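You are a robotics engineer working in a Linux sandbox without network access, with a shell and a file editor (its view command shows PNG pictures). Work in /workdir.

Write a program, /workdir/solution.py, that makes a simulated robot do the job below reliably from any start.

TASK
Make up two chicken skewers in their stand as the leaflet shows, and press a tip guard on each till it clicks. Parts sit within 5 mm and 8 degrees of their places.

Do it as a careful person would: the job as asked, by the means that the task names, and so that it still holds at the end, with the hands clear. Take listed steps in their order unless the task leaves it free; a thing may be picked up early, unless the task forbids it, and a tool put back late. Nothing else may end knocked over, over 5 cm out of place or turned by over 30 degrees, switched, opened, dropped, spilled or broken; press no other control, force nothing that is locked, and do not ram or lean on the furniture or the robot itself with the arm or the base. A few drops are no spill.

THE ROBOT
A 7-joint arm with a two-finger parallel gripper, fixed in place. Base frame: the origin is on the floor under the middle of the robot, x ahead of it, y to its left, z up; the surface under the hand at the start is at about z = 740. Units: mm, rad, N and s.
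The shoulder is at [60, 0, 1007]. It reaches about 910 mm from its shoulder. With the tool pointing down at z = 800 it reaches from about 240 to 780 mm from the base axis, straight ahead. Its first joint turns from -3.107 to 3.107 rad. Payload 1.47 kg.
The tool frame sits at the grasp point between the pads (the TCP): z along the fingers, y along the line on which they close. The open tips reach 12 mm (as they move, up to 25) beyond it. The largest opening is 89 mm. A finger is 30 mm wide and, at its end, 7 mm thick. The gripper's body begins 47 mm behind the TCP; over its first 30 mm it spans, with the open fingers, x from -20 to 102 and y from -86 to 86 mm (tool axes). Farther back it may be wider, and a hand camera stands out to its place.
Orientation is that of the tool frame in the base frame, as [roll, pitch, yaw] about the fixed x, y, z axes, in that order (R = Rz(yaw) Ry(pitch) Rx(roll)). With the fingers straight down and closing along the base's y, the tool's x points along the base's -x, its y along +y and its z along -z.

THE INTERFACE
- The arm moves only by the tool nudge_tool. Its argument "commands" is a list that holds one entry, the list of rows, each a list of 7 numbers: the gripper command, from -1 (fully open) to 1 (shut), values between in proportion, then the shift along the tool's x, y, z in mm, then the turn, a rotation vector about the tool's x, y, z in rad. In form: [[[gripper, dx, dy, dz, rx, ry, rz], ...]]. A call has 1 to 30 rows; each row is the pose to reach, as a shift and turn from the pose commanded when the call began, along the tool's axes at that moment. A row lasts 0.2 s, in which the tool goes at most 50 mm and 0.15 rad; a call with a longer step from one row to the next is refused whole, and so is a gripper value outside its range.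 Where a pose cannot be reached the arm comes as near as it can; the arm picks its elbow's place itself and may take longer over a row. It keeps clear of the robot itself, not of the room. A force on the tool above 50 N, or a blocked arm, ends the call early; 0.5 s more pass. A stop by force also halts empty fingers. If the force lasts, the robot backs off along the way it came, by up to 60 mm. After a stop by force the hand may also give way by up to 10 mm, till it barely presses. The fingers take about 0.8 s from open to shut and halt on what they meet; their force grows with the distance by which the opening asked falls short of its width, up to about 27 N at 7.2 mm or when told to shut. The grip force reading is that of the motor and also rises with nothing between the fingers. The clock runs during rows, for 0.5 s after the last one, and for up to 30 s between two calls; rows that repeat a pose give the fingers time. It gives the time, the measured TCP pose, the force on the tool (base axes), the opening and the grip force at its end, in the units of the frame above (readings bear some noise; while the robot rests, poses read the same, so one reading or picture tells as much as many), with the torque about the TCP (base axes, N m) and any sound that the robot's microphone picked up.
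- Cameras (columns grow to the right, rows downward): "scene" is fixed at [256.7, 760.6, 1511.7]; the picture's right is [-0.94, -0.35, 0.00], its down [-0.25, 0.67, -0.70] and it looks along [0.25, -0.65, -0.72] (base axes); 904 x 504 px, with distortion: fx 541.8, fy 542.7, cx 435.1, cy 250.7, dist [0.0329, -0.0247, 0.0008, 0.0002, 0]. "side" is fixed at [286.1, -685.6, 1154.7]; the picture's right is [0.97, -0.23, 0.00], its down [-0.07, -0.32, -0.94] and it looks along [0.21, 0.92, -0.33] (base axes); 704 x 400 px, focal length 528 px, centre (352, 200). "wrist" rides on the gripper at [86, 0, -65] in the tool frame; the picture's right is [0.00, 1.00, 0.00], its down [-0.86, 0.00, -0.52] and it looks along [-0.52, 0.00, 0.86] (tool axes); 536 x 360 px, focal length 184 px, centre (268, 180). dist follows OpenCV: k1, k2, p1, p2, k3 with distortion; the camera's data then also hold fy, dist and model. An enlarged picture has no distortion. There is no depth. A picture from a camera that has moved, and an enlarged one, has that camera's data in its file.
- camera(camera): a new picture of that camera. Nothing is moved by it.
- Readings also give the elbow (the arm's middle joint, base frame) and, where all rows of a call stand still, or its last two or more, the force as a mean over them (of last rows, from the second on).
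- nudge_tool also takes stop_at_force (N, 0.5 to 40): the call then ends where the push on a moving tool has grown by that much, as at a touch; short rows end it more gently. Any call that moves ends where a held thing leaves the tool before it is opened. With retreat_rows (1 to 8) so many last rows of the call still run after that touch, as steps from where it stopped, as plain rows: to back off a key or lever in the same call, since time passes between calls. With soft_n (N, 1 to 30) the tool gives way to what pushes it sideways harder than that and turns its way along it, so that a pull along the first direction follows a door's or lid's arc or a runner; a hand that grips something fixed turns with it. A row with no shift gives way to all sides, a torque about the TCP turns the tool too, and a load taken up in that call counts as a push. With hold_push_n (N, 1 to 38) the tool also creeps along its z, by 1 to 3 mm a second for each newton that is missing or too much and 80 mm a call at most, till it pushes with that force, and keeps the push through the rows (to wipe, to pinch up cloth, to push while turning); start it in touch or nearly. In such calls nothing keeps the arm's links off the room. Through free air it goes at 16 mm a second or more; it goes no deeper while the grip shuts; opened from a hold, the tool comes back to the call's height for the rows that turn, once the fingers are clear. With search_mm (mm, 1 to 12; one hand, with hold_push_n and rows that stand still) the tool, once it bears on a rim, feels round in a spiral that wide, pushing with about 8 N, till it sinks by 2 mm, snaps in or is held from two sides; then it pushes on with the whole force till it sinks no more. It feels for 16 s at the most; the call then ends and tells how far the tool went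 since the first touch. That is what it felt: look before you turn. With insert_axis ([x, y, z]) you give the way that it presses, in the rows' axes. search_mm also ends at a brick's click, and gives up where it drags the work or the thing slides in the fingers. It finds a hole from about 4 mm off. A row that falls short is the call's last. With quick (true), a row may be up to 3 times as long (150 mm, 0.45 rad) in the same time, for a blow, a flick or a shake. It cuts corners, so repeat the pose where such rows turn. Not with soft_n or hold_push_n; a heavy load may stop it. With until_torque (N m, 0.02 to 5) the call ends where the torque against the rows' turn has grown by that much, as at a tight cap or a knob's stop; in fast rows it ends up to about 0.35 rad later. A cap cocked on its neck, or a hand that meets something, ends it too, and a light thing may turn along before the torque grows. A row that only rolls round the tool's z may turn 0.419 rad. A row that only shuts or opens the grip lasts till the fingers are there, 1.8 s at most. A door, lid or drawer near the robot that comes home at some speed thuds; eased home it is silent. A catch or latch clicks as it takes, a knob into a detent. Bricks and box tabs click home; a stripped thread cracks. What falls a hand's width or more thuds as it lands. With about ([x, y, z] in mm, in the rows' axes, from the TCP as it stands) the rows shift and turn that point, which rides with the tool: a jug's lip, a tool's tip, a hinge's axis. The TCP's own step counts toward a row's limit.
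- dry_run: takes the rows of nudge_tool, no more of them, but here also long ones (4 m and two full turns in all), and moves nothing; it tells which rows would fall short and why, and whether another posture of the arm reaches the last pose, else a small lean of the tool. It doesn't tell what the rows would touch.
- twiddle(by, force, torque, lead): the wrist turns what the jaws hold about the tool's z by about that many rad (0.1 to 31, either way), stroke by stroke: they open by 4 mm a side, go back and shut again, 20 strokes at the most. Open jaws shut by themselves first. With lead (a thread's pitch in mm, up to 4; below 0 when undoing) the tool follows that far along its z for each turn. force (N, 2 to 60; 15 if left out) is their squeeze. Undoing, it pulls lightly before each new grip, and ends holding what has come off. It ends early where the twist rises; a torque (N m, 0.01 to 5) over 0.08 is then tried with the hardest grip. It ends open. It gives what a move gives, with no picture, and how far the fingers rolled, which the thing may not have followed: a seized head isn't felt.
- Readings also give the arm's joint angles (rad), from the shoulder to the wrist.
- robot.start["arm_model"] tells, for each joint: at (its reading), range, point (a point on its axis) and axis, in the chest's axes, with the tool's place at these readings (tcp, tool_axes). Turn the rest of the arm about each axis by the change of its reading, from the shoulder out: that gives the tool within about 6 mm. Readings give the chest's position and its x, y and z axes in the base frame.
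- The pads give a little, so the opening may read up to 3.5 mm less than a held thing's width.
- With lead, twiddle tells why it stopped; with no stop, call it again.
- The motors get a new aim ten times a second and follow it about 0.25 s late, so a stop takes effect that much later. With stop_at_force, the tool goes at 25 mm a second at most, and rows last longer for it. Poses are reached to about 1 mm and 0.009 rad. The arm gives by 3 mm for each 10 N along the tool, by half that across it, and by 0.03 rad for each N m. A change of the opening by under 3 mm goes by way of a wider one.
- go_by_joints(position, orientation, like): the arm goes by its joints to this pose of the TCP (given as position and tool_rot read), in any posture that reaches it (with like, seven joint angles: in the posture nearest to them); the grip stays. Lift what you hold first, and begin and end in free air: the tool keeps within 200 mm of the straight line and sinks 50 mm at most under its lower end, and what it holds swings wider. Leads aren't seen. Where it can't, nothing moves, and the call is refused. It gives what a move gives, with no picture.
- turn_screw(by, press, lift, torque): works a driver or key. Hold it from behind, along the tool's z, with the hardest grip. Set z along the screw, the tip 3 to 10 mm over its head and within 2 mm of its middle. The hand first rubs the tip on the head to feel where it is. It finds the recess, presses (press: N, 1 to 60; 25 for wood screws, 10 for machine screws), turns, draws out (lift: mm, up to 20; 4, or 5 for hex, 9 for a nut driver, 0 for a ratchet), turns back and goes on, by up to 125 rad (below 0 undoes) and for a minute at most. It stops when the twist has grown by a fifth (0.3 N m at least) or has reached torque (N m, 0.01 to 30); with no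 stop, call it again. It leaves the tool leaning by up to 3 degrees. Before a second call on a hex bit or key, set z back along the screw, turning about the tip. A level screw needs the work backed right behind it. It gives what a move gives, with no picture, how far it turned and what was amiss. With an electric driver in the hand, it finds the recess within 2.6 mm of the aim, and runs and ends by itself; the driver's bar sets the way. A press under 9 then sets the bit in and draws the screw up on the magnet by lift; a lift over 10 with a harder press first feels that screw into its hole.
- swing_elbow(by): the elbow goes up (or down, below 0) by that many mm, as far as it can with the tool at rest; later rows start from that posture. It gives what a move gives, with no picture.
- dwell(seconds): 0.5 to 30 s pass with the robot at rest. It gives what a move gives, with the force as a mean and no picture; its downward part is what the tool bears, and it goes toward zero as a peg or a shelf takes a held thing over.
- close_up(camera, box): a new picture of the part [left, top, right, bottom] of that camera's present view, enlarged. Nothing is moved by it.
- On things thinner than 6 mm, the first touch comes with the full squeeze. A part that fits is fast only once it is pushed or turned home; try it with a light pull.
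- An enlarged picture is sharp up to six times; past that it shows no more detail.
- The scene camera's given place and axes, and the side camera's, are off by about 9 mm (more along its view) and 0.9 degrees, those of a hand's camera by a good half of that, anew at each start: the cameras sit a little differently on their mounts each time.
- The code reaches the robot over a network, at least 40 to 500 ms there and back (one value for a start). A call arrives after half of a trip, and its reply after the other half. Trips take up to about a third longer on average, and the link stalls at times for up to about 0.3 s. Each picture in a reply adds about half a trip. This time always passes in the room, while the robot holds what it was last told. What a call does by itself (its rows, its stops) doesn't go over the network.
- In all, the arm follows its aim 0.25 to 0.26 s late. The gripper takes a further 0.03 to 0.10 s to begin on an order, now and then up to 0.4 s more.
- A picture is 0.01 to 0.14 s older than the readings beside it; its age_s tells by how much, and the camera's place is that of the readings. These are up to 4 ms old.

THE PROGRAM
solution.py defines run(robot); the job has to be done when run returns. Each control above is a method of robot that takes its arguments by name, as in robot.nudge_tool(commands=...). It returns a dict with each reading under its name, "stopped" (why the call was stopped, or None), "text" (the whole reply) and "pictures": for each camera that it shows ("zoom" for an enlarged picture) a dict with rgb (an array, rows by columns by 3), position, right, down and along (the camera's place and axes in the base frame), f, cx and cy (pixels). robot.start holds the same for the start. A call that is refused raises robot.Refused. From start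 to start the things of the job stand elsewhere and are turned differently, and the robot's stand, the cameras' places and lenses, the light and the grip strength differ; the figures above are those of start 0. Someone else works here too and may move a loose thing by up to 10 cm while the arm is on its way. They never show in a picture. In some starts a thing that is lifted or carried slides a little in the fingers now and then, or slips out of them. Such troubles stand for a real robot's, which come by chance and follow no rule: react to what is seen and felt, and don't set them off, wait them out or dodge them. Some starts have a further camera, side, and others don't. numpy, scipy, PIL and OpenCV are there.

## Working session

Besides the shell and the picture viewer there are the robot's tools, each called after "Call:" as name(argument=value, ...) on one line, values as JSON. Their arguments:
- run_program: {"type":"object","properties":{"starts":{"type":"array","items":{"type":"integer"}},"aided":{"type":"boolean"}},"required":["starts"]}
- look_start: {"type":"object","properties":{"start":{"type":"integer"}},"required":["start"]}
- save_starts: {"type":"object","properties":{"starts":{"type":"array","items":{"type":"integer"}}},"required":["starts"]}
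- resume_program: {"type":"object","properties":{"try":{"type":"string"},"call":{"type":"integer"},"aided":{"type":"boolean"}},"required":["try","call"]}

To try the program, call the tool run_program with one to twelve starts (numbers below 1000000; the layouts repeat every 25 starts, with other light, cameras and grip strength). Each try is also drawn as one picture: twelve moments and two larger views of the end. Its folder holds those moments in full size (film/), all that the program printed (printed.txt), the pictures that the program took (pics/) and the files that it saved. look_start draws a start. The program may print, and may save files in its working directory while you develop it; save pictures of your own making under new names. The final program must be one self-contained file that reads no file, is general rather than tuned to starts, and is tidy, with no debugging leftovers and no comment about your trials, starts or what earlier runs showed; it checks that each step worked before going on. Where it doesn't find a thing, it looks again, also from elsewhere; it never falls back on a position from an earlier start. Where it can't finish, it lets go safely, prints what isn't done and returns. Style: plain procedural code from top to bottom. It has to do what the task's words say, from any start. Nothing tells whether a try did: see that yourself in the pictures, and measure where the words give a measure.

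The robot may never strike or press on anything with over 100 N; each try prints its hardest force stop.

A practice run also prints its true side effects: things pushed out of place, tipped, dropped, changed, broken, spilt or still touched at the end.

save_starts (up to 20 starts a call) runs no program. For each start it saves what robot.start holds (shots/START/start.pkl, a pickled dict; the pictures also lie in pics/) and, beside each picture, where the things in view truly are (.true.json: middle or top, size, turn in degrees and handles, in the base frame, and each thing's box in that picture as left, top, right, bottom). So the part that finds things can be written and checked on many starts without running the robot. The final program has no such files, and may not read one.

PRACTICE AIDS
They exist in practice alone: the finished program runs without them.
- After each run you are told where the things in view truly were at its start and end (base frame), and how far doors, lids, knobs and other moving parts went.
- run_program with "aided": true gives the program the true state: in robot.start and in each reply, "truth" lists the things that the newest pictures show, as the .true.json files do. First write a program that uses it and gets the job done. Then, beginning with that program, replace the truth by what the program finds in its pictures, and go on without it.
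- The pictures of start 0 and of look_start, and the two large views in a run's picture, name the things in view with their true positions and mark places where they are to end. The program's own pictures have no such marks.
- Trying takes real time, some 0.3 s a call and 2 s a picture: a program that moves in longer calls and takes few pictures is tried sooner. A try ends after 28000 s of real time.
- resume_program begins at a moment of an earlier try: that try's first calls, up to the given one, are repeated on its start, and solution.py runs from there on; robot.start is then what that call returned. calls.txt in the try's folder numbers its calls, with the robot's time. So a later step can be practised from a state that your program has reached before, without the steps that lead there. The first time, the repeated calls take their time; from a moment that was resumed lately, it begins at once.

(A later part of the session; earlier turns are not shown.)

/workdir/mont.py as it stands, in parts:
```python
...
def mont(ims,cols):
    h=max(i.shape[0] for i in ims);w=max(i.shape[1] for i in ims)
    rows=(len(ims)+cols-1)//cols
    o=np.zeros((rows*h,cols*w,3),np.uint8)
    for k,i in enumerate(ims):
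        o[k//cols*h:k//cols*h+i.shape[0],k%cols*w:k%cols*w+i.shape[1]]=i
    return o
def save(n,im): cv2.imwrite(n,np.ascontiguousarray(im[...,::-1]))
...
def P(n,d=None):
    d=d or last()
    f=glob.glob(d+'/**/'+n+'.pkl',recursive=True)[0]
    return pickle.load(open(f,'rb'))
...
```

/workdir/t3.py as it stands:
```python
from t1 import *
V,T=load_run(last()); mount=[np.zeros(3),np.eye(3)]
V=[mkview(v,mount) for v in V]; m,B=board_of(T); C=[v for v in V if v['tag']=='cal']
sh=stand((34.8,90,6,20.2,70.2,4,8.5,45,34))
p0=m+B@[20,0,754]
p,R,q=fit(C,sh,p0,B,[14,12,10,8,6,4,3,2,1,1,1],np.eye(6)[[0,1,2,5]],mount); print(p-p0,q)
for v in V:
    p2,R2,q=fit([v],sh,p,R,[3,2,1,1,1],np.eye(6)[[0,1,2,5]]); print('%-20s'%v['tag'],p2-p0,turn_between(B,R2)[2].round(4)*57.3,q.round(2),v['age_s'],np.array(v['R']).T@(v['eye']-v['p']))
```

```bash
cd /workdir && python3 t3.py | sed -E 's/([0-9]\.[0-9]{2})[0-9]+/\1/g'
```

```text
[ 0.95 -0.81  0.27] 0.77
cal                  [ 0.95 -0.81 -0.22] -0.01 0.82 0.03 [ 86.51   0.84 -64.22]
cal                  [ 0.85 -0.92  0.44] 0.02 0.88 0.03 [ 85.23  -0.63 -64.11]
cal                  [ 0.98 -0.72  0.17] 0.03 0.81 0.05 [ 85.9   -0.7  -65.62]
cal                  [ 0.96 -0.44  0.3 ] 0.02 0.74 0.03 [ 85.45   0.82 -64.33]
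cal                  [ 0.99 -0.71  0.17] -0.02 0.83 0.03 [ 87.22   0.58 -64.28]
cal                  [ 0.93 -0.95  0.3 ] -0.08 0.73 0.05 [ 86.6   -0.69 -64.62]
cal                  [ 0.85 -0.91  0.53] 0.02 0.75 0.02 [ 87.13  -1.01 -64.42]
go [60, 0, 0]        [ 1.18 -0.89  0.56] -0.01 0.76 0.03 [ 84.74   0.67 -64.8 ]
  later              [ 1.13 -0.93  0.38] -0.01 0.74 0.03 [ 84.87  -0.15 -64.5 ]
go [-60, 0, 0]       [ 0.84 -0.83  0.55] -0.0 0.75 0.04 [ 85.43  -0.02 -64.53]
  later              [ 0.94 -0.81  0.64] -0.00 0.76 0.04 [ 85.16  -0.01 -64.7 ]
go [0, 60, 0]        [ 0.94 -0.97  0.53] -0.03 0.74 0.03 [ 84.79   0.15 -64.73]
  later              [ 0.95 -0.67  0.56] -0.02 0.75 0.05 [ 85.23  -0.09 -64.7 ]
go [0, -60, 0]       [ 0.9  -0.8   0.48] -0.04 0.75 0.04 [ 85.02   0.13 -64.7 ]
  later              [ 0.87 -0.79  0.54] -0.04 0.74 0.03 [ 85.09   0.06 -64.8 ]
go [0, 0, 60]        [ 0.91 -0.85  0.42] -0.01 0.74 0.04 [ 85.16  -0.07 -64.5 ]
  later              [ 0.88 -0.83  0.39] -0.01 0.75 0.04 [ 85.16  -0.15 -64.4 ]
go [0, 0, -40]       [ 0.87 -0.92  0.23] -0.00 0.75 0.04 [ 84.94  -0.   -64.2 ]
  later              [ 0.94 -0.88  0.44] -0.01 0.73 0.03 [ 84.94  -0.08 -64.4 ]
  off [60, 0, 0]     [ 0.92 -0.73 -0.03] -0.02 0.79 0.05 [ 85.23  -0.08 -64.5 ]
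nudge [60, 0, 0]     [ 0.91 -0.74  0.56] -0.00 0.76 0.03 [ 85.1   -0.11 -64.37]
  off [-60, 0, 0]    [ 0.79 -1.    0.51] -0.01 0.84 0.04 [ 84.95  -0.24 -64.77]
nudge [-60, 0, 0]    [ 1.05 -0.66  0.41] 0.01 0.74 0.05 [ 85.53   0.17 -64.57]
  off [0, 60, 0]     [ 1.02 -0.74  0.67] -0.04 0.77 0.03 [ 84.86  -0.05 -64.55]
nudge [0, 60, 0]     [ 0.91 -0.62  0.48] -0.01 0.75 0.05 [ 85.33   0.11 -64.57]
  off [0, -60, 0]    [ 1.19 -0.77  0.48] 0.02 0.72 0.03 [ 84.89   0.39 -64.87]
nudge [0, -60, 0]    [ 1.02 -0.67  0.22] -0.03 0.75 0.03 [ 85.16   0.   -64.3 ]
az -140              [ 0.94 -0.78  0.09] -0.01 0.75 0.03 [ 86.88  -1.32 -64.22]
az -100              [ 0.94 -0.91  0.48] -0.02 0.75 0.03 [ 87.35  -0.25 -64.63]
az -50               [ 0.83 -0.71 -0.16] -0.10 0.78 0.05 [ 87.16   0.36 -64.33]
az 0                 [ 0.98 -0.91 -0.3 ] -0.08 0.75 0.05 [ 86.36   1.13 -64.33]
az 50                [ 1.45 -0.7   0.43] 0.01 0.78 0.02 [ 85.62   1.18 -64.46]
az 100               [ 1.07 -0.82  0.38] -0.00 0.74 0.04 [ 84.95   0.07 -64.37]
az 140               [ 0.86 -0.66  0.49] 0.03 0.83 0.04 [ 85.35  -0.67 -64.89]
```

```bash
cd /workdir && ls -la . src runs | head -120 && cat src/10_fit.py
```

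```text
.:
total 100
drwxr-xr-x  8 agent agent 4096 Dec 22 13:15 .
drwxr-xr-x 22 root  root  4096 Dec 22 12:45 ..
-rw-r--r--  1 agent agent  760 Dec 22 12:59 arm.py
-rw-r--r--  1 agent agent 4610 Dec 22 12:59 dev0.py
-rw-r--r--  1 agent agent 1054 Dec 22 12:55 e1.py
-rw-r--r--  1 agent agent 1228 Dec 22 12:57 e2.py
-rw-r--r--  1 agent agent 1869 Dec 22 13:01 e3.py
-rw-r--r--  1 agent agent  904 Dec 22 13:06 e4.py
-rw-r--r--  1 agent agent 2139 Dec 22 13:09 e5.py
-rw-r--r--  1 agent agent 1927 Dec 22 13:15 e6.py
-rw-r--r--  1 agent agent 1497 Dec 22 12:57 ik0.py
-rw-r--r--  1 agent agent 3113 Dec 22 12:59 lib0.py
-rw-r--r--  1 agent agent 1676 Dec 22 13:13 mont.py
drwxr-xr-x  2 agent agent 4096 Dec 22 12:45 pics
drwxr-xr-x 15 agent agent 4096 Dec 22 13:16 runs
drwxr-xr-x 42 agent agent 4096 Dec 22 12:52 shots
-rw-r--r--  1 agent agent 6537 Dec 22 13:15 solution.py
drwxr-xr-x  2 agent agent 4096 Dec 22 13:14 src
drwxr-xr-x  3 agent agent 4096 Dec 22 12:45 start0
-rw-r--r--  1 agent agent 2208 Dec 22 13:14 t1.py
-rw-r--r--  1 agent agent 2388 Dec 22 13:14 t2.py
-rw-r--r--  1 agent agent  505 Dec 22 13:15 t3.py
drwxr-xr-x  2 agent agent 4096 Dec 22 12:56 v

runs:
total 60
drwxr-xr-x 15 agent agent 4096 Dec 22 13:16 .
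drwxr-xr-x  8 agent agent 4096 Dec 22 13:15 ..
drwxr-xr-x  4 agent agent 4096 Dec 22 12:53 003_start0
drwxr-xr-x  4 agent agent 4096 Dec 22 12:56 004_start0
drwxr-xr-x  4 agent agent 4096 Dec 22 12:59 005_start0
drwxr-xr-x  4 agent agent 4096 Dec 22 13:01 006_start0
drwxr-xr-x  4 agent agent 4096 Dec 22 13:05 007_start0
drwxr-xr-x  4 agent agent 4096 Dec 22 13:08 008_start0
drwxr-xr-x  4 agent agent 4096 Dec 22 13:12 009_start1
drwxr-xr-x  4 agent agent 4096 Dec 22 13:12 009_start16
drwxr-xr-x  4 agent agent 4096 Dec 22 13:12 009_start18
drwxr-xr-x  4 agent agent 4096 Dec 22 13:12 009_start23
drwxr-xr-x  4 agent agent 4096 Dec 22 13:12 009_start3
drwxr-xr-x  4 agent agent 4096 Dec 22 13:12 009_start4
drwxr-xr-x  4 agent agent 4096 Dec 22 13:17 010_start23

src:
total 16
drwxr-xr-x 2 agent agent 4096 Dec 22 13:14 .
drwxr-xr-x 8 agent agent 4096 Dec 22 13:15 ..
-rw-r--r-- 1 agent agent 5623 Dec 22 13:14 10_fit.py
def turn(vector):
    return Rotation.from_rotvec(vector).as_matrix()


def turn_between(a, b):
    """Rotation vector, in base axes, that takes orientation a to b."""
    return Rotation.from_matrix(b @ a.T).as_rotvec()


def unit(v):
    return v / max(np.linalg.norm(v), 1e-9)


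def heading(v):
    return np.arctan2(v[1], v[0])


def wrap(angle, period=2 * np.pi):
    return (angle + period / 2) % period - period / 2


def camera_pose(view):
    """Place and axes of the camera, corrected by what is known of its mount."""
    shift, twist = view["mount"]
    return view["eye"] + view["axes"] @ shift, view["axes"] @ twist


def project(view, points):
    eye, axes = camera_pose(view)
    local = (points - eye) @ axes
    return local[..., :2] / np.maximum(local[..., 2:], 1.0) * view["f"] + view["centre"]


def sample(image, pixels, outside=cv2.BORDER_REPLICATE):
    return cv2.remap(image, pixels.astype(np.float32), None, cv2.INTER_LINEAR, borderMode=outside)


def outline(view, shape, place, axes):
    """Points along the edges that a shape shows in a view: in space, in pixels, and their normals."""
    eye = camera_pose(view)[0]
    loops = []
    for points, facing, count in shape:
        points = place + points @ axes.T
        if facing and facing * axes[:, 2] @ unit(eye - points[0]) < 0.2:
            continue
        pixels = project(view, points)
        order = cv2.convexHull(pixels.astype(np.float32), returnPoints=False)[:, 0]
        order = np.append(order, order[0])
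        sides = np.diff(pixels[order], axis=0)
        lengths = np.hypot(*sides.T) + 1e-9
        normals = sides[:, ::-1] * [1, -1] / lengths[:, None]
        ends = np.cumsum(lengths)
        at = (np.arange(count) + 0.5) * ends[-1] / count
        side = np.searchsorted(ends, at)
        back = ((ends[side] - at) / lengths[side])[:, None]
        spots = back * points[order[side]] + (1 - back) * points[order[side + 1]]
        loops.append((spots, normals[side], facing, normals, np.sum(normals * pixels[order[1:]], 1)))
    spots, normals = (np.concatenate([loop[i] for loop in loops]) for i in (0, 1))
    owner = np.concatenate([np.full(len(loop[0]), -1 if loop[2] else i) for i, loop in enumerate(loops)])
    pixels = project(view, spots)
    seen = np.all((pixels > 2) & (pixels < np.array(view["tone"].shape[1::-1]) - 3), 1)
    for i, (_, _, facing, walls, offsets) in enumerate(loops):
        if not facing:
            seen &= (owner == i) | (owner < 0) | ((pixels @ walls.T - offsets).max(1) > 1)
    return spots[seen], pixels[seen], normals[seen]


def edge_offsets(view, pixels, normals, reach):
    """Distance along each normal to the likeliest edge within reach (px), and how clear it is."""
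    steps = np.arange(-np.ceil(reach) - 2, np.ceil(reach) + 3)
    strips = sample(view["tone"], pixels[:, None] + steps[:, None] * normals[:, None])
    slope = np.linalg.norm(strips[:, 2:] - strips[:, :-2], axis=2)
    before, middle, after = slope[:, :-2], slope[:, 1:-1], slope[:, 2:]
    merit = np.sqrt(middle) * (middle >= before) * (middle >= after) / (1 + (steps[2:-2] / reach) ** 2)
    best = np.arange(len(pixels)), merit.argmax(1)
    bend = np.maximum(2 * middle[best] - before[best] - after[best], 1e-6)
    fraction = np.clip((after[best] - before[best]) / (2 * bend), -0.5, 0.5)
    return steps[2:-2][best[1]] + fraction, middle[best] ** 2 / (middle[best] ** 2 + CLEAR_EDGE ** 2)


def fit(views, shape, place, axes, reaches, free=np.eye(6), mount=None):
    """Move a shape until its edges meet those in the views.

    reaches are the search distances (mm) of the rounds. The rows of free are the motions allowed
    (shift, turn), each as large as it is likely to be. A mount, if given, is corrected as well.
    Gives the pose and the share of the outline that lies on clear edges.
    """
    free = np.asarray(free) * [10, 10, 10, 0.5, 0.5, 0.5]
    if mount is not None:
        free = block_diag(free, 5 * np.eye(3), 0.01 * np.eye(3))
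    total = np.zeros(len(free))
    for reach in reaches:
        found = []
        for view in views:
            spots, pixels, normals = outline(view, shape, place, axes)
            if len(spots) < 8:
                continue
            eye, frame = camera_pose(view)
            scale = view["f"] / ((spots - eye) @ frame[:, 2])
            offsets, clear = edge_offsets(view, pixels, normals, max(reach * np.median(scale), 1.5))
            lean = np.sum(normals * (pixels - view["centre"]), 1) / view["f"]
            across = np.column_stack([normals, -lean]) @ frame.T
            effect = [across, np.cross(spots - place, across)]
            if mount is not None:
                effect += [-across @ frame, -np.cross(spots - eye, across) @ frame]
            found.append((np.hstack(effect) @ free.T, offsets / scale, clear))
        if not found:
            return place, axes, 0.0
        effect, gaps, clear = (np.concatenate(column) for column in zip(*found))
        step = np.zeros(len(free))
        for width in (1.0, 0.5, 0.3, 0.2):
            weighted = effect.T * clear / (1 + ((gaps - effect @ step) / (width * reach)) ** 2) ** 2
            step = np.linalg.solve(weighted @ effect + reach ** 2 * np.eye(len(free)),
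                                   weighted @ gaps - reach ** 2 * total)
        total += step
        change = step @ free
        place, axes = place + change[:3], turn(change[3:6]) @ axes
        if mount is not None:
            mount[:] = mount[0] + mount[1] @ change[6:9], mount[1] @ turn(change[9:])
    return place, axes, np.mean(clear * np.exp(-((gaps - effect @ step) / 0.45) ** 2))
```

```bash
cd /workdir && cat mont.py dev0.py t1.py t2.py
```

```text
import pickle,cv2,numpy as np,sys
def mont(ims,cols):
    h=max(i.shape[0] for i in ims);w=max(i.shape[1] for i in ims)
    rows=(len(ims)+cols-1)//cols
    o=np.zeros((rows*h,cols*w,3),np.uint8)
    for k,i in enumerate(ims):
        o[k//cols*h:k//cols*h+i.shape[0],k%cols*w:k%cols*w+i.shape[1]]=i
    return o
def save(n,im): cv2.imwrite(n,np.ascontiguousarray(im[...,::-1]))
def start(s): return pickle.load(open(f'/workdir/shots/{s}/start.pkl','rb'))
import glob,os
def last(k=1): return sorted(glob.glob('/workdir/runs/*'))[-k]
def P(n,d=None):
    d=d or last()
    f=glob.glob(d+'/**/'+n+'.pkl',recursive=True)[0]
    return pickle.load(open(f,'rb'))
def lab(im,t):
    im=np.ascontiguousarray(im).copy(); cv2.putText(im,str(t),(4,16),0,.55,(255,255,0),1,cv2.LINE_AA); return im
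import json
def truth(s):
    th={}
    for f in glob.glob(f'/workdir/shots/{s}/pics/*.true.json'):
        for t in json.load(open(f))['things']: th[(t['name'],tuple(t['centre']))]=t
    return list(th.values())
def board_of(T):
    sk=[t for t in T if t['name']=='steel skewer']
    a=np.radians(sk[0]['yaw']+90); B=np.array([[np.cos(a),-np.sin(a),0],[np.sin(a),np.cos(a),0],[0,0,1]])
    m=np.mean([t['centre'] for t in sk],0)+B@[9,350,0]; m[2]=0
    return m,B
def load_run(d):
    log=json.load(open(d+'/log.json')); fs=sorted(glob.glob(d+'/pics/*_zoom.png'),key=lambda f:int(os.path.basename(f).split('_')[0])); out=[]
    for l,f in zip(log,fs):
        c=json.load(open(f[:-3]+'json')); c={k:(np.array(v) if isinstance(v,list) else v) for k,v in c.items()}
        c['rgb']=cv2.imread(f)[...,::-1].copy(); c.update(l); out.append(c)
    return out,json.load(open(d+'/truth.json'))
import numpy as np, cv2, pickle
from scipy.spatial.transform import Rotation as Ro
np.set_printoptions(precision=3,suppress=True,linewidth=200)
S={}
def note(r):
    if 'position' in r:
        S['p']=np.array(r['position'],float); S['R']=Ro.from_euler('xyz',r['tool_rot']).as_matrix(); S['r']=r
    return r
def brief(tag=''):
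    r=S['r']; print(tag,'t',r['clock'],r['position'],r['tool_rot'],'F',r['wrist_force'],'T',r['torque'],'gap',r['finger_gap'],r['grasp_force'],'stop',(r['stopped'] or '')[:70],{k:v for k,v in r.items() if k not in ('stopped', 'text', 'clock', 'position', 'tool_rot', 'wrist_force', 'torque', 'finger_gap', 'grasp_force', 'elbow', "joints allow a turn about the tool's z of", 'chest position', 'chest axes', 'truth', 'pictures','arm_model','joint angles') and not k.startswith('stopped')})
def init(robot,g=-1):
    S['robot']=robot; note(robot.start); S['g']=g
def ori(az,tilt=0):
    "az: heading of tool x (deg); tilt>0: camera side lower"
    return Ro.from_euler('z',az,degrees=True).as_matrix()@Ro.from_euler('y',tilt,degrees=True).as_matrix()@np.diag([1.,-1,-1])
def gval(mm): return float(np.clip(1-2*mm/88.6,-1,1))
def move(p,R=None,step=30,hold=0,**kw):
    R=S['R'] if R is None else R
    d=S['R'].T@(np.array(p,float)-S['p']); w=Ro.from_matrix(S['R'].T@R).as_rotvec()
    n=int(max(1,np.ceil(np.linalg.norm(d)/step),np.ceil(np.linalg.norm(w)/.12))); n=min(n,30-hold)
    rows=[[S['g'],*map(float,d*k/n),*map(float,w*k/n)] for k in range(1,n+1)]
    rows+=[rows[-1]]*hold
    return note(S['robot'].nudge_tool(commands=[rows],**kw))
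def fine(p,R,n=2):
    for i in range(n): move(p,R)
def grip(mm):
    S['g']=gval(mm); return note(S['robot'].nudge_tool(commands=[[[S['g'],0,0,0,0,0,0]]*2]))
def go(p,R,like=None):
    kw={} if like is None else dict(like=list(map(float,like)))
    return note(S['robot'].go_by_joints(position=list(map(float,p)),orientation=list(map(float,Ro.from_matrix(R).as_euler('xyz'))),**kw))
def cam(name):
    c=S['robot'].start['pictures'].get(name) or S.get(name)
    if c is None or (name=='wrist' and 'mount' not in S):
        c=S[name]=S['robot'].camera(camera=name)['pictures'][name]
        if name=='wrist': S['mount']=(S['R'].T@(c['position']-S['p']),S['R'].T@np.array([c['right'],c['down'],c['along']]).T)
    if name=='wrist':
        t,M=S['mount']; M=S['R']@M
        c=dict(c,position=S['p']+S['R']@t,right=M[:,0],down=M[:,1],along=M[:,2])
    return c
def proj(c,P):
    d=np.array(P,float)-c['position']; z=d@c['along']
    return np.array([c['cx']+c['f']*(d@c['right'])/z,c['cy']+c['f']*(d@c['down'])/z])
def zoom(name,P,k,tag=None):
    c=cam(name); u=proj(c,P); h,w=c['rgb'].shape[:2]
    a=np.array([w,h])/k/2; u=np.clip(u,a,np.array([w,h])-a)
    r=S['robot'].close_up(camera=name,box=[float(x) for x in (*(u-a),*(u+a))])
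    z=r['pictures']['zoom']; z['p']=S['p']; z['R']=S['R']; z['truth']=r.get('truth'); z['gap']=S['r']['finger_gap']
    if tag: pickle.dump(z,open(tag+'.pkl','wb'))
    return z
def things(name,t=None):
    t=t or S['robot'].camera(camera='scene')['truth']
    return [x for x in t if name in x['name']]
from scipy.optimize import least_squares
def arm_init(st):
    m=st['arm_model']; S['arm']={k:np.array(v,float) for k,v in m.items()}; S['chest']=np.array(st['chest position'])
def fk(q):
    a=S['arm']; R=np.eye(3); t=S['chest'].copy(); pts=[]; axs=[]
    Rs=Ro.from_rotvec(a['axis']*(q-a['at'])[:,None]).as_matrix()
    for i in range(7):
        pts.append(R@a['point'][i]+t); axs.append(R@a['axis'][i])
        t=t+R@(a['point'][i]-Rs[i]@a['point'][i]); R=R@Rs[i]
    return R@a['tcp']+t,R@a['tool_axes'].T,np.array(pts),np.array(axs)
def ik(p,R,q0,margin=.15):
    a=S['arm']; lo=a['range'][:,0]+margin; hi=a['range'][:,1]-margin
    q=np.clip(q0,lo,hi); 
    for it in range(80):
        pp,RR,pts,axs=fk(q)
        e=np.r_[(p-pp)/300,Ro.from_matrix(R@RR.T).as_rotvec()]
        J=np.r_[np.cross(axs,pp-pts).T/300,axs.T]
        pull=(q0-q)*(.2 if it<50 else 0)
        free=np.ones(7,bool)
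        for _ in range(2):
            Jf=J*free; dq=pull*free; dq=dq+Jf.T@np.linalg.solve(Jf@Jf.T+1e-3*np.eye(6),e-Jf@dq)
            free=free&~(((q<=lo)&(dq<0))|((q>=hi)&(dq>0)))
        q=np.clip(q+dq*min(1,.4/max(np.abs(dq).max(),1e-9)),lo,hi)
    return q,np.linalg.norm(e)
def best_ik(p,R):
    p=np.array(p,float); out=[]
    for j7 in (-2.5,0,2.5):
        q,e=ik(p,R,np.array([np.arctan2(p[1],p[0]-60),0,0,1.6,0,1.0,j7]))
        if e<2e-3: out.append((abs(q[2])+.3*abs(q[4]),q))
    return min(out,key=lambda x:x[0])[1] if out else None
def goto(p,R):
    q=best_ik(p,R); return go(p,R,q)
from mont import *
from scipy.spatial.transform import Rotation
from scipy.linalg import block_diag
np.set_printoptions(precision=2,suppress=True,linewidth=200)
CLEAR_EDGE=5.
exec(open('src/10_fit.py').read())
def mkview(c,mount):
    ax=Rotation.from_matrix(np.column_stack([c['right'],c['down'],c['along']])).as_matrix()
    lab_=cv2.cvtColor(c['rgb'].astype(np.float32)/255,cv2.COLOR_RGB2Lab)*np.float32([1,2,2])
    return dict(c,eye=c['position'],axes=ax,centre=np.array([c['cx'],c['cy']])-.5,mount=mount,tone=cv2.GaussianBlur(lab_,(0,0),.8))
def lathe(profile,n=36):
    a=np.arange(n)*2*np.pi/n
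    return np.concatenate([np.column_stack([r*np.cos(a),r*np.sin(a),np.full(n,z)]) for r,z in profile])
def slab(x,y,zs,r):
    p=lathe([(r,z) for z in zs],16)@turn([0,0,1e-3]); return p+np.sign(p)*[x-r,y-r,0]
def stand(d=(35,90,6,20,70,4.5,8.5,45,34)):
    return [(slab(d[0],d[1],[d[2]],.1),0,120),(slab(d[3],d[4],[d[2],d[8]],d[5]),0,60),(slab(d[3],d[4],[d[8]],d[5]),1,80)]+[(lathe([(d[6],d[8])])+[0,y,0],1,30) for y in (-d[7],d[7])]
def draw(v,shape,p,R,k=1,im=None):
    im=cv2.resize(v['rgb'],None,fx=k,fy=k,interpolation=cv2.INTER_CUBIC) if im is None else im
    for u in outline(v,shape,p,R)[1]: cv2.circle(im,tuple(int(round(x)) for x in (u+.5)*k-.5),1,(255,0,255),-1)
    return im
def cal(s,d=None):
    V,T=load_run(f'runs/009_start{s}'); mount=[np.zeros(3),np.eye(3)]
    V=[mkview(v,mount) for v in V]; m,B=board_of(T); C=[v for v in V if v['tag']=='cal']
    p0=m+B@[20,0,754]; p,R=p0,B
    p,R,q=fit(C,stand(),p,R,[14,12,10,8,6,4,3,2,1],np.eye(6)[[0,1,2,5]],mount)
    p,R,q=fit(C,stand(),p,R,[1,1,1],np.eye(6)[[0,1,2,5]],mount)
    print(s,p-p0,turn_between(B,R)*57.3,q,mount[0],turn_between(np.eye(3),mount[1])*57.3)
    return V,T,C,p,R,mount
if __name__=='__main__':
    D=[cal(s) for s in (1,3,4,16,18,23)]
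    V,T,C,p,R,mount=D[2]
    save('v/a.png',mont([draw(v,stand(),p,R,1.5) for v in C[:4]],2))
    d=np.array((35,90,6,20,70,4.5,8.5,45,34.))
    def sc(d): return np.mean([fit(C,stand(d),p,R,[1.5,1],np.eye(6)[[0,1,2,5]],mount)[2] for V,T,C,p,R,mount in D[::2]])
    for i in range(9):
        print(i,d[i],np.array([sc(d+np.eye(9)[i]*e) for e in (-1,-.5,-.25,0,.25,.5,1)])*100)
from t1 import *
import time
CUBE=[14.2,14.0,14.3,15.1,16.1,16.5,15.8,14.7,14.0,13.7,13.9,14.5,15.5,16.7,17.6,17.4,16.7,16.0,15.4,15.1,15.1,15.2,15.4,15.1,14.5,13.8,13.6,13.8,14.5,15.6,17.1,18.6,18.9,17.9,16.4,15.1]
def mirrored(p): return p+[(r,-z) for r,z in p]
def ends(r,z,n): return [(lathe([(r,s*z)],18),s,n) for s in (1,-1)]
def cube(d=(1.,.98,8,.93,10.8,.8,12,3.2,10.8)):
    return [(lathe(mirrored([(np.array(CUBE)*r,z) for r,z in ((d[0],2),d[1:3],d[3:5],d[5:7])])),0,48)]+ends(d[7],d[8],12)
def pepper(d=(13,9,9.6,3,7.5)): return [(lathe(mirrored([d[:2]])),0,48)]+ends(d[2],d[1],16)+ends(d[3],d[4],10)
def tomato(d=(14,13.5,12.5,3.2,11.5)): return [(lathe([(d[0]*np.sqrt(1-(z/d[1])**2),z) for z in np.linspace(-d[2],d[2],15)]),0,48)]+ends(d[3],d[4],20)
def guard(d=(7.5,-9,4,3.7,9)): return [(lathe([(d[0],d[1]),(d[0],d[2]),(d[3],d[4])]),0,40),(lathe([(d[0],d[2])]),1,24),(lathe([(d[3],d[4])]),1,12)]
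def skewer(d=(7,-96,-41,-38,13,2,88,96)): return [(lathe([(d[0]-1,d[1]),(d[0],d[1]+1),(d[0],d[2])],24),0,60),(lathe([(d[4],d[2]),(d[4],d[3])],24),0,60),(lathe([(d[5],d[3]),(d[5],d[6]),(.6,d[7])],12),0,80)]
SH={'chicken cube':cube,'green pepper ring':pepper,'cherry tomato':tomato,'tip guard':guard,'steel skewer':skewer}
if __name__=='__main__':
  D=[cal(s) for s in (1,3,4,16,18,23)]; ims=[]
  for name,f in SH.items():
    E=[]
    for V,T,C,_,_,mount in D:
        for i,t in enumerate(T):
            if t['name']==name and (t['tilt']==0 or f is skewer):
                vs=[v for v in V if v['tag']==(99 if f is skewer else i)]
                R=turn([0,0,np.radians(t['yaw'])])@turn([-np.radians(t['tilt']),0,0]); p=np.array(t['centre'])
                p2,R2,q=fit(vs,f(),p,R,[3,2,1.5,1,1]); E.append((vs,p2,R2,np.r_[p2-p,np.cross(R[:,2],R2[:,2])*57.3,q]))
    e=np.array([x[3] for x in E]); print(name,len(E),'mean',e.mean(0),'std',e.std(0),'minq',e[:,-1].min())
    for vs,p,R,_ in E[4:9:4]:
        for v in vs[:2]: ims.append(draw(v,f(),p,R,3)[360:720,624:984] if f is not skewer else draw(v,f(),p,R,1.5)[90:450,222:582])
    d=np.array(f.__defaults__[0],float)
    def sc(d): return np.mean([fit(vs,f(d),p,R,[1.5,1])[2] for vs,p,R,_ in E[::len(E)//8]])
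    for i in range(len(d)):
        k=1/15 if f is cube and d[i]<2 else 1
        print('  ',i,d[i],np.array([sc(d+np.eye(len(d))[i]*e*k) for e in (-.9,-.5,-.25,0,.25,.5,.9)])*100)
  save('v/a.png',mont(ims,5))
```

```bash
cd /workdir && cat e2.py e3.py e5.py
```

```text
def tr(name):
    for t in things(name): print('    ',t['name'],t['centre'],t['yaw'],t['tilt'],t['foot_top_z'])
def run(robot):
    init(robot); cam('wrist'); arm_init(robot.start)
    for k,(y,hy) in enumerate(((-130,235),(-190,145))):
        R=ori(180,-25); p=np.array([550,y,771])-R@[0,0,16.5]
        goto(p+[0,0,200],R); grip(30); fine(p+[0,0,80],R); brief('above')
        zoom('wrist',[510,y,771],1.5,'sk_above%d'%k)
        fine(p,R); brief('down')
        grip(0); brief('grip')
        zoom('wrist',[490,y,771],2,'sk_grip%d'%k)
        move(p+[0,0,40],R,step=10); brief('lift')
        move(p+[0,0,280],R); brief('lift'); tr('steel skewer')
        az=np.degrees(np.arctan2(hy,510))
        R=ori(180+az+30,65); p=np.array([570,hy,788+105])-R@[0,0,16.5]
        goto(p+[0,0,150],R); brief('turned')
        fine(p+[0,0,10],R); brief('over'); tr('steel skewer')
        zoom('wrist',[570,hy,788+50],2,'sk_over%d'%k)
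        zoom('scene',[570,hy,788+30],6,'sk_overs%d'%k)
        move(p+[0,0,-40],R,step=4,stop_at_force=5); brief('in'); tr('steel skewer')
        grip(25); brief('open'); tr('steel skewer')
        move(S['p']-60*R[:,2]); move(S['p']+[0,0,180]); tr('skewer')
    zoom('side',[570,190,860],2.5,'both')
def tr(name):
    for t in things(name):
        if t['centre'][2]>790: print('    ',t['name'],t['centre'],t['yaw'],t['tilt'],t['foot_top_z'])
def run(robot):
    init(robot,gval(25)); cam('wrist'); cam('scene'); 
    S['arm']={k:np.array(v,float) for k,v in ARM.items()}; S['chest']=np.array([0,0,1007.])
    jobs=[('chicken',[564,347,770],131,24,29,25),('pepper',[682,246,763],160,18,26,25),('chicken',[438,361,766],79,24,29,15),('tomato',[437,97,766.5],90,25,28,0),('chicken',[424,258,766],75,24,29,0),('guard',[447,30,763],20,18,15,0)]
    top=824
    for k,(name,c,az,h,w,tilt) in enumerate(jobs):
        c=np.array(c,float); t=np.radians(tilt)
        z0=25-(min(h/2,9)-2-15*np.sin(t))/np.cos(t) if tilt==0 else 25-(h/2-1.5-15*np.sin(t))/np.cos(t)
        R=ori(az,tilt); p=c-R@[0,0,z0]
        goto(np.r_[p[:2],1020],R); grip(w+18); move(p+[0,0,50],R)
        zoom('wrist',c,3,'above%d'%k)
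        move(p,R,stop_at_force=5); brief('down')
        grip(0); brief('grip')
        zoom('wrist',c,4,'grip%d'%k)
        move(np.r_[p[:2],1020],R); tr(name)
        R=ori(120,tilt); p=np.array([570,235,953+h/2])-R@[0,0,z0]
        goto(p+[0,0,40],R); fine(p+[0,0,12],R); brief('over'); tr(name)
        zoom('wrist',[570,235,953+15],3,'over%d'%k)
        move(p+[0,0,-10],R,step=3,stop_at_force=4); brief('on'); tr(name); tr('steel skewer')
        if name=='guard':
            for i in range(6):
                move(S['p']+[0,0,-2],R,step=1,stop_at_force=30); brief('press'); tr(name)
                if S['r']['wrist_force'][2]>22: break
        else:
            move(p+[0,0,top-953-3],R,step=5,stop_at_force=4); brief('in'); tr(name)
        zoom('side',[570,235,900],3,'in%d'%k)
        grip(w+18); brief('open'); tr(name); tr('steel skewer')
        move(S['p']-40*R[:,2]); move(np.r_[S['p'][:2],1020]); top+=h
    zoom('side',[570,190,860],3,'both'); tr('')
import json
LOG=[]
def shot(tag,P,k):
    z=zoom('wrist',P,k); LOG.append(dict(tag=tag,aim=list(map(float,P)),p=list(S['p']),R=S['R'].tolist(),gap=z['gap']))
    json.dump(LOG,open('log.json','w'))
def look(target,eye,rel=0,off=8):
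    az=np.degrees(np.arctan2(target[1],target[0]-60))+rel
    u=np.array([np.cos(np.radians(az)),np.sin(np.radians(az)),0])
    tilt=np.degrees(np.arctan2((eye-target)@u,eye[2]-target[2]))-31+off
    R=ori(az,tilt); goto(eye-R@[86,0,-65],R)
def eyes(c):
    d=np.r_[c[:2]-[60,0],0]; r=np.linalg.norm(d); u=d/r; v=np.array([-u[1],u[0],0])
    m=np.array([60,0,1104])+u*np.clip(r,440,640)
    return [m-60*u-140*v,m+110*u,m-60*u+140*v]
def run(robot):
    init(robot); arm_init(robot.start); cam('wrist')
    T=robot.start['truth']; json.dump(T,open('truth.json','w'))
    sk=[t for t in T if t['name']=='steel skewer']
    B=Ro.from_euler('z',sk[0]['yaw']+90,degrees=True).as_matrix()
    ms=np.mean([t['centre'] for t in sk],0); m=ms+B@[9,350,0]; m[2]=754
    look(m,m+[0,0,450]); shot('board',m,1.02)
    st=m+B@[20,0,34]
    for rel,tilt,h,lat in ((0,-25,200,0),(130,20,140,30),(130,-10,260,-50),(60,0,160,0),(-60,-25,260,60),(-130,20,140,-30),(-130,-5,200,40)):
        az=np.radians(np.degrees(np.arctan2(st[1],st[0]-60))+rel); R=ori(np.degrees(az),tilt)
        eye=st+np.array([np.cos(az),np.sin(az),0])*h*np.tan(np.radians(tilt+22))+[0,0,h]+R[:,1]*lat
        try: goto(eye-R@[86,0,-65],R)
        except robot.Refused as e: print('refused',rel,tilt,e); continue
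        shot('cal',st,np.linalg.norm(eye-st)/85)
    for y in (320,0,-320):
        c=m+B@[0,y,0]
        for e in eyes(c):
            try: look(c,e)
            except robot.Refused as x: print('refused',y,x); continue
            shot('survey',c,1.5)
    for i,t in list(enumerate(T))+[(99,dict(name='pair',centre=ms))]:
        if t['name'] in ('chicken cube','green pepper ring','cherry tomato','tip guard','pair'):
            c=np.array(t['centre'])
            for e in eyes(c):
                try: look(c,e)
                except robot.Refused as x: print('refused',i,x); continue
                shot(i,c,6 if i<99 else 2.6)
```

View /workdir/start0/pics/000_scene.png

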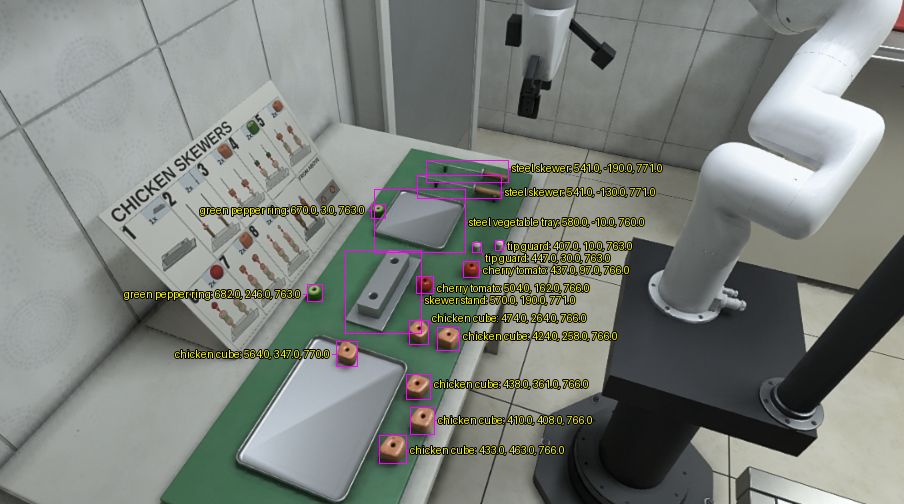

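View /workdir/start0/pics/000_wrist.png

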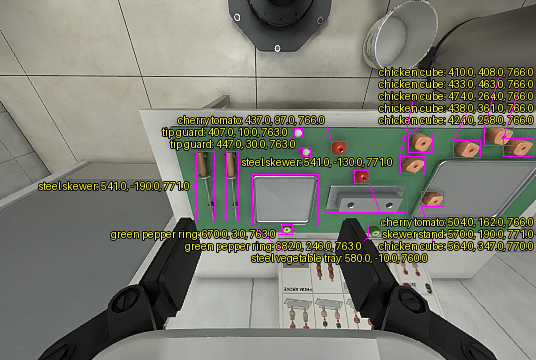

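```bash
cd /workdir && python -c "
from mont import *
d='runs/004_start0'
ims=[P('leaf%s'%k,d)['rgb'][::-1,::-1] for k in range(10)]
save('v/a.png',mont(ims[1:],3))
save('v/b.png',cv2.resize(P('leafa',d)['rgb'][::-1,::-1],None,fx=2,fy=2))
"; cat shots/0/pics/*scene*.true.json | head -c 3000
```

```text
{"time_s": 0.0, "things": [{"name": "steel skewer", "centre": [541.0, -130.0, 771.0], "size": [26.0, 26.0, 192.0], "yaw": -90.0, "tilt": 90, "foot_top_z": [758.0, 784.0], "box": [417, 175, 501, 198]}, {"name": "chicken cube", "centre": [564.0, 347.0, 770.0], "size": [29.0, 29.0, 24.0], "yaw": -4.0, "tilt": 0, "foot_top_z": [758.0, 782.0], "box": [336, 341, 357, 366]}, {"name": "green pepper ring", "centre": [670.0, 3.0, 763.0], "size": [26.0, 26.0, 18.0], "yaw": 124.0, "tilt": 0, "foot_top_z": [754.0, 772.0], "box": [371, 204, 385, 218]}, {"name": "chicken cube", "centre": [424.0, 258.0, 766.0], "size": [29.0, 29.0, 24.0], "yaw": 75.0, "tilt": 0, "foot_top_z": [754.0, 778.0], "box": [437, 327, 459, 350]}, {"name": "cherry tomato", "centre": [504.0, 162.0, 766.0], "size": [30.0, 28.0, 25.0], "yaw": 161.0, "tilt": 0, "foot_top_z": [754.0, 779.0], "box": [416, 276, 433, 293]}, {"name": "chicken cube", "centre": [438.0, 361.0, 766.0], "size": [29.0, 29.0, 24.0], "yaw": -101.0, "tilt": 0, "foot_top_z": [754.0, 778.0], "box": [406, 374, 430, 399]}, {"name": "steel skewer", "centre": [541.0, -190.0, 771.0], "size": [26.0, 26.0, 192.0], "yaw": -90.0, "tilt": 90, "foot_top_z": [758.0, 784.0], "box": [426, 160, 508, 182]}, {"name": "chicken cube", "centre": [474.0, 264.0, 766.0], "size": [29.0, 29.0, 24.0], "yaw": -25.0, "tilt": 0, "foot_top_z": [754.0, 778.0], "box": [409, 320, 428, 344]}, {"name": "green pepper ring", "centre": [682.0, 246.0, 763.0], "size": [26.0, 26.0, 18.0], "yaw":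 70.0, "tilt": 0, "foot_top_z": [754.0, 772.0], "box": [307, 284, 322, 301]}, {"name": "chicken cube", "centre": [433.0, 463.0, 766.0], "size": [29.0, 29.0, 24.0], "yaw": 85.0, "tilt": 0, "foot_top_z": [754.0, 778.0], "box": [379, 435, 406, 463]}, {"name": "cherry tomato", "centre": [437.0, 97.0, 766.0], "size": [30.0, 28.0, 25.0], "yaw": 51.0, "tilt": 0, "foot_top_z": [754.0, 779.0], "box": [463, 261, 479, 277]}, {"name": "chicken cube", "centre": [410.0, 408.0, 766.0], "size": [29.0, 29.0, 24.0], "yaw": 85.0, "tilt": 0, "foot_top_z": [754.0, 778.0], "box": [410, 407, 434, 434]}, {"name": "tip guard", "centre": [407.0, 10.0, 763.0], "size": [15.0, 15.0, 18.0], "yaw": -17.0, "tilt": 0, "foot_top_z": [754.0, 772.0], "box": [495, 240, 503, 250]}, {"name": "tip guard", "centre": [447.0, 30.0, 763.0], "size": [15.0, 15.0, 18.0], "yaw": -78.0, "tilt": 0, "foot_top_z": [754.0, 772.0], "box": [472, 242, 481, 252]}, {"name": "steel vegetable tray", "centre": [580.0, -10.0, 760.0], "size": [150.0, 150.0, 12.0], "yaw": -90.0, "tilt": 0, "foot_top_z": [754.0, 766.0], "box": [374, 189, 465, 252]}, {"name": "skewer stand", "centre": [570.0, 190.0, 771.0], "size": [180.0, 70.0, 34.0], "yaw": -90.0, "tilt": 0, "foot_top_z": [754.0, 788.0], "box": [345, 250, 421, 333]}]}
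```

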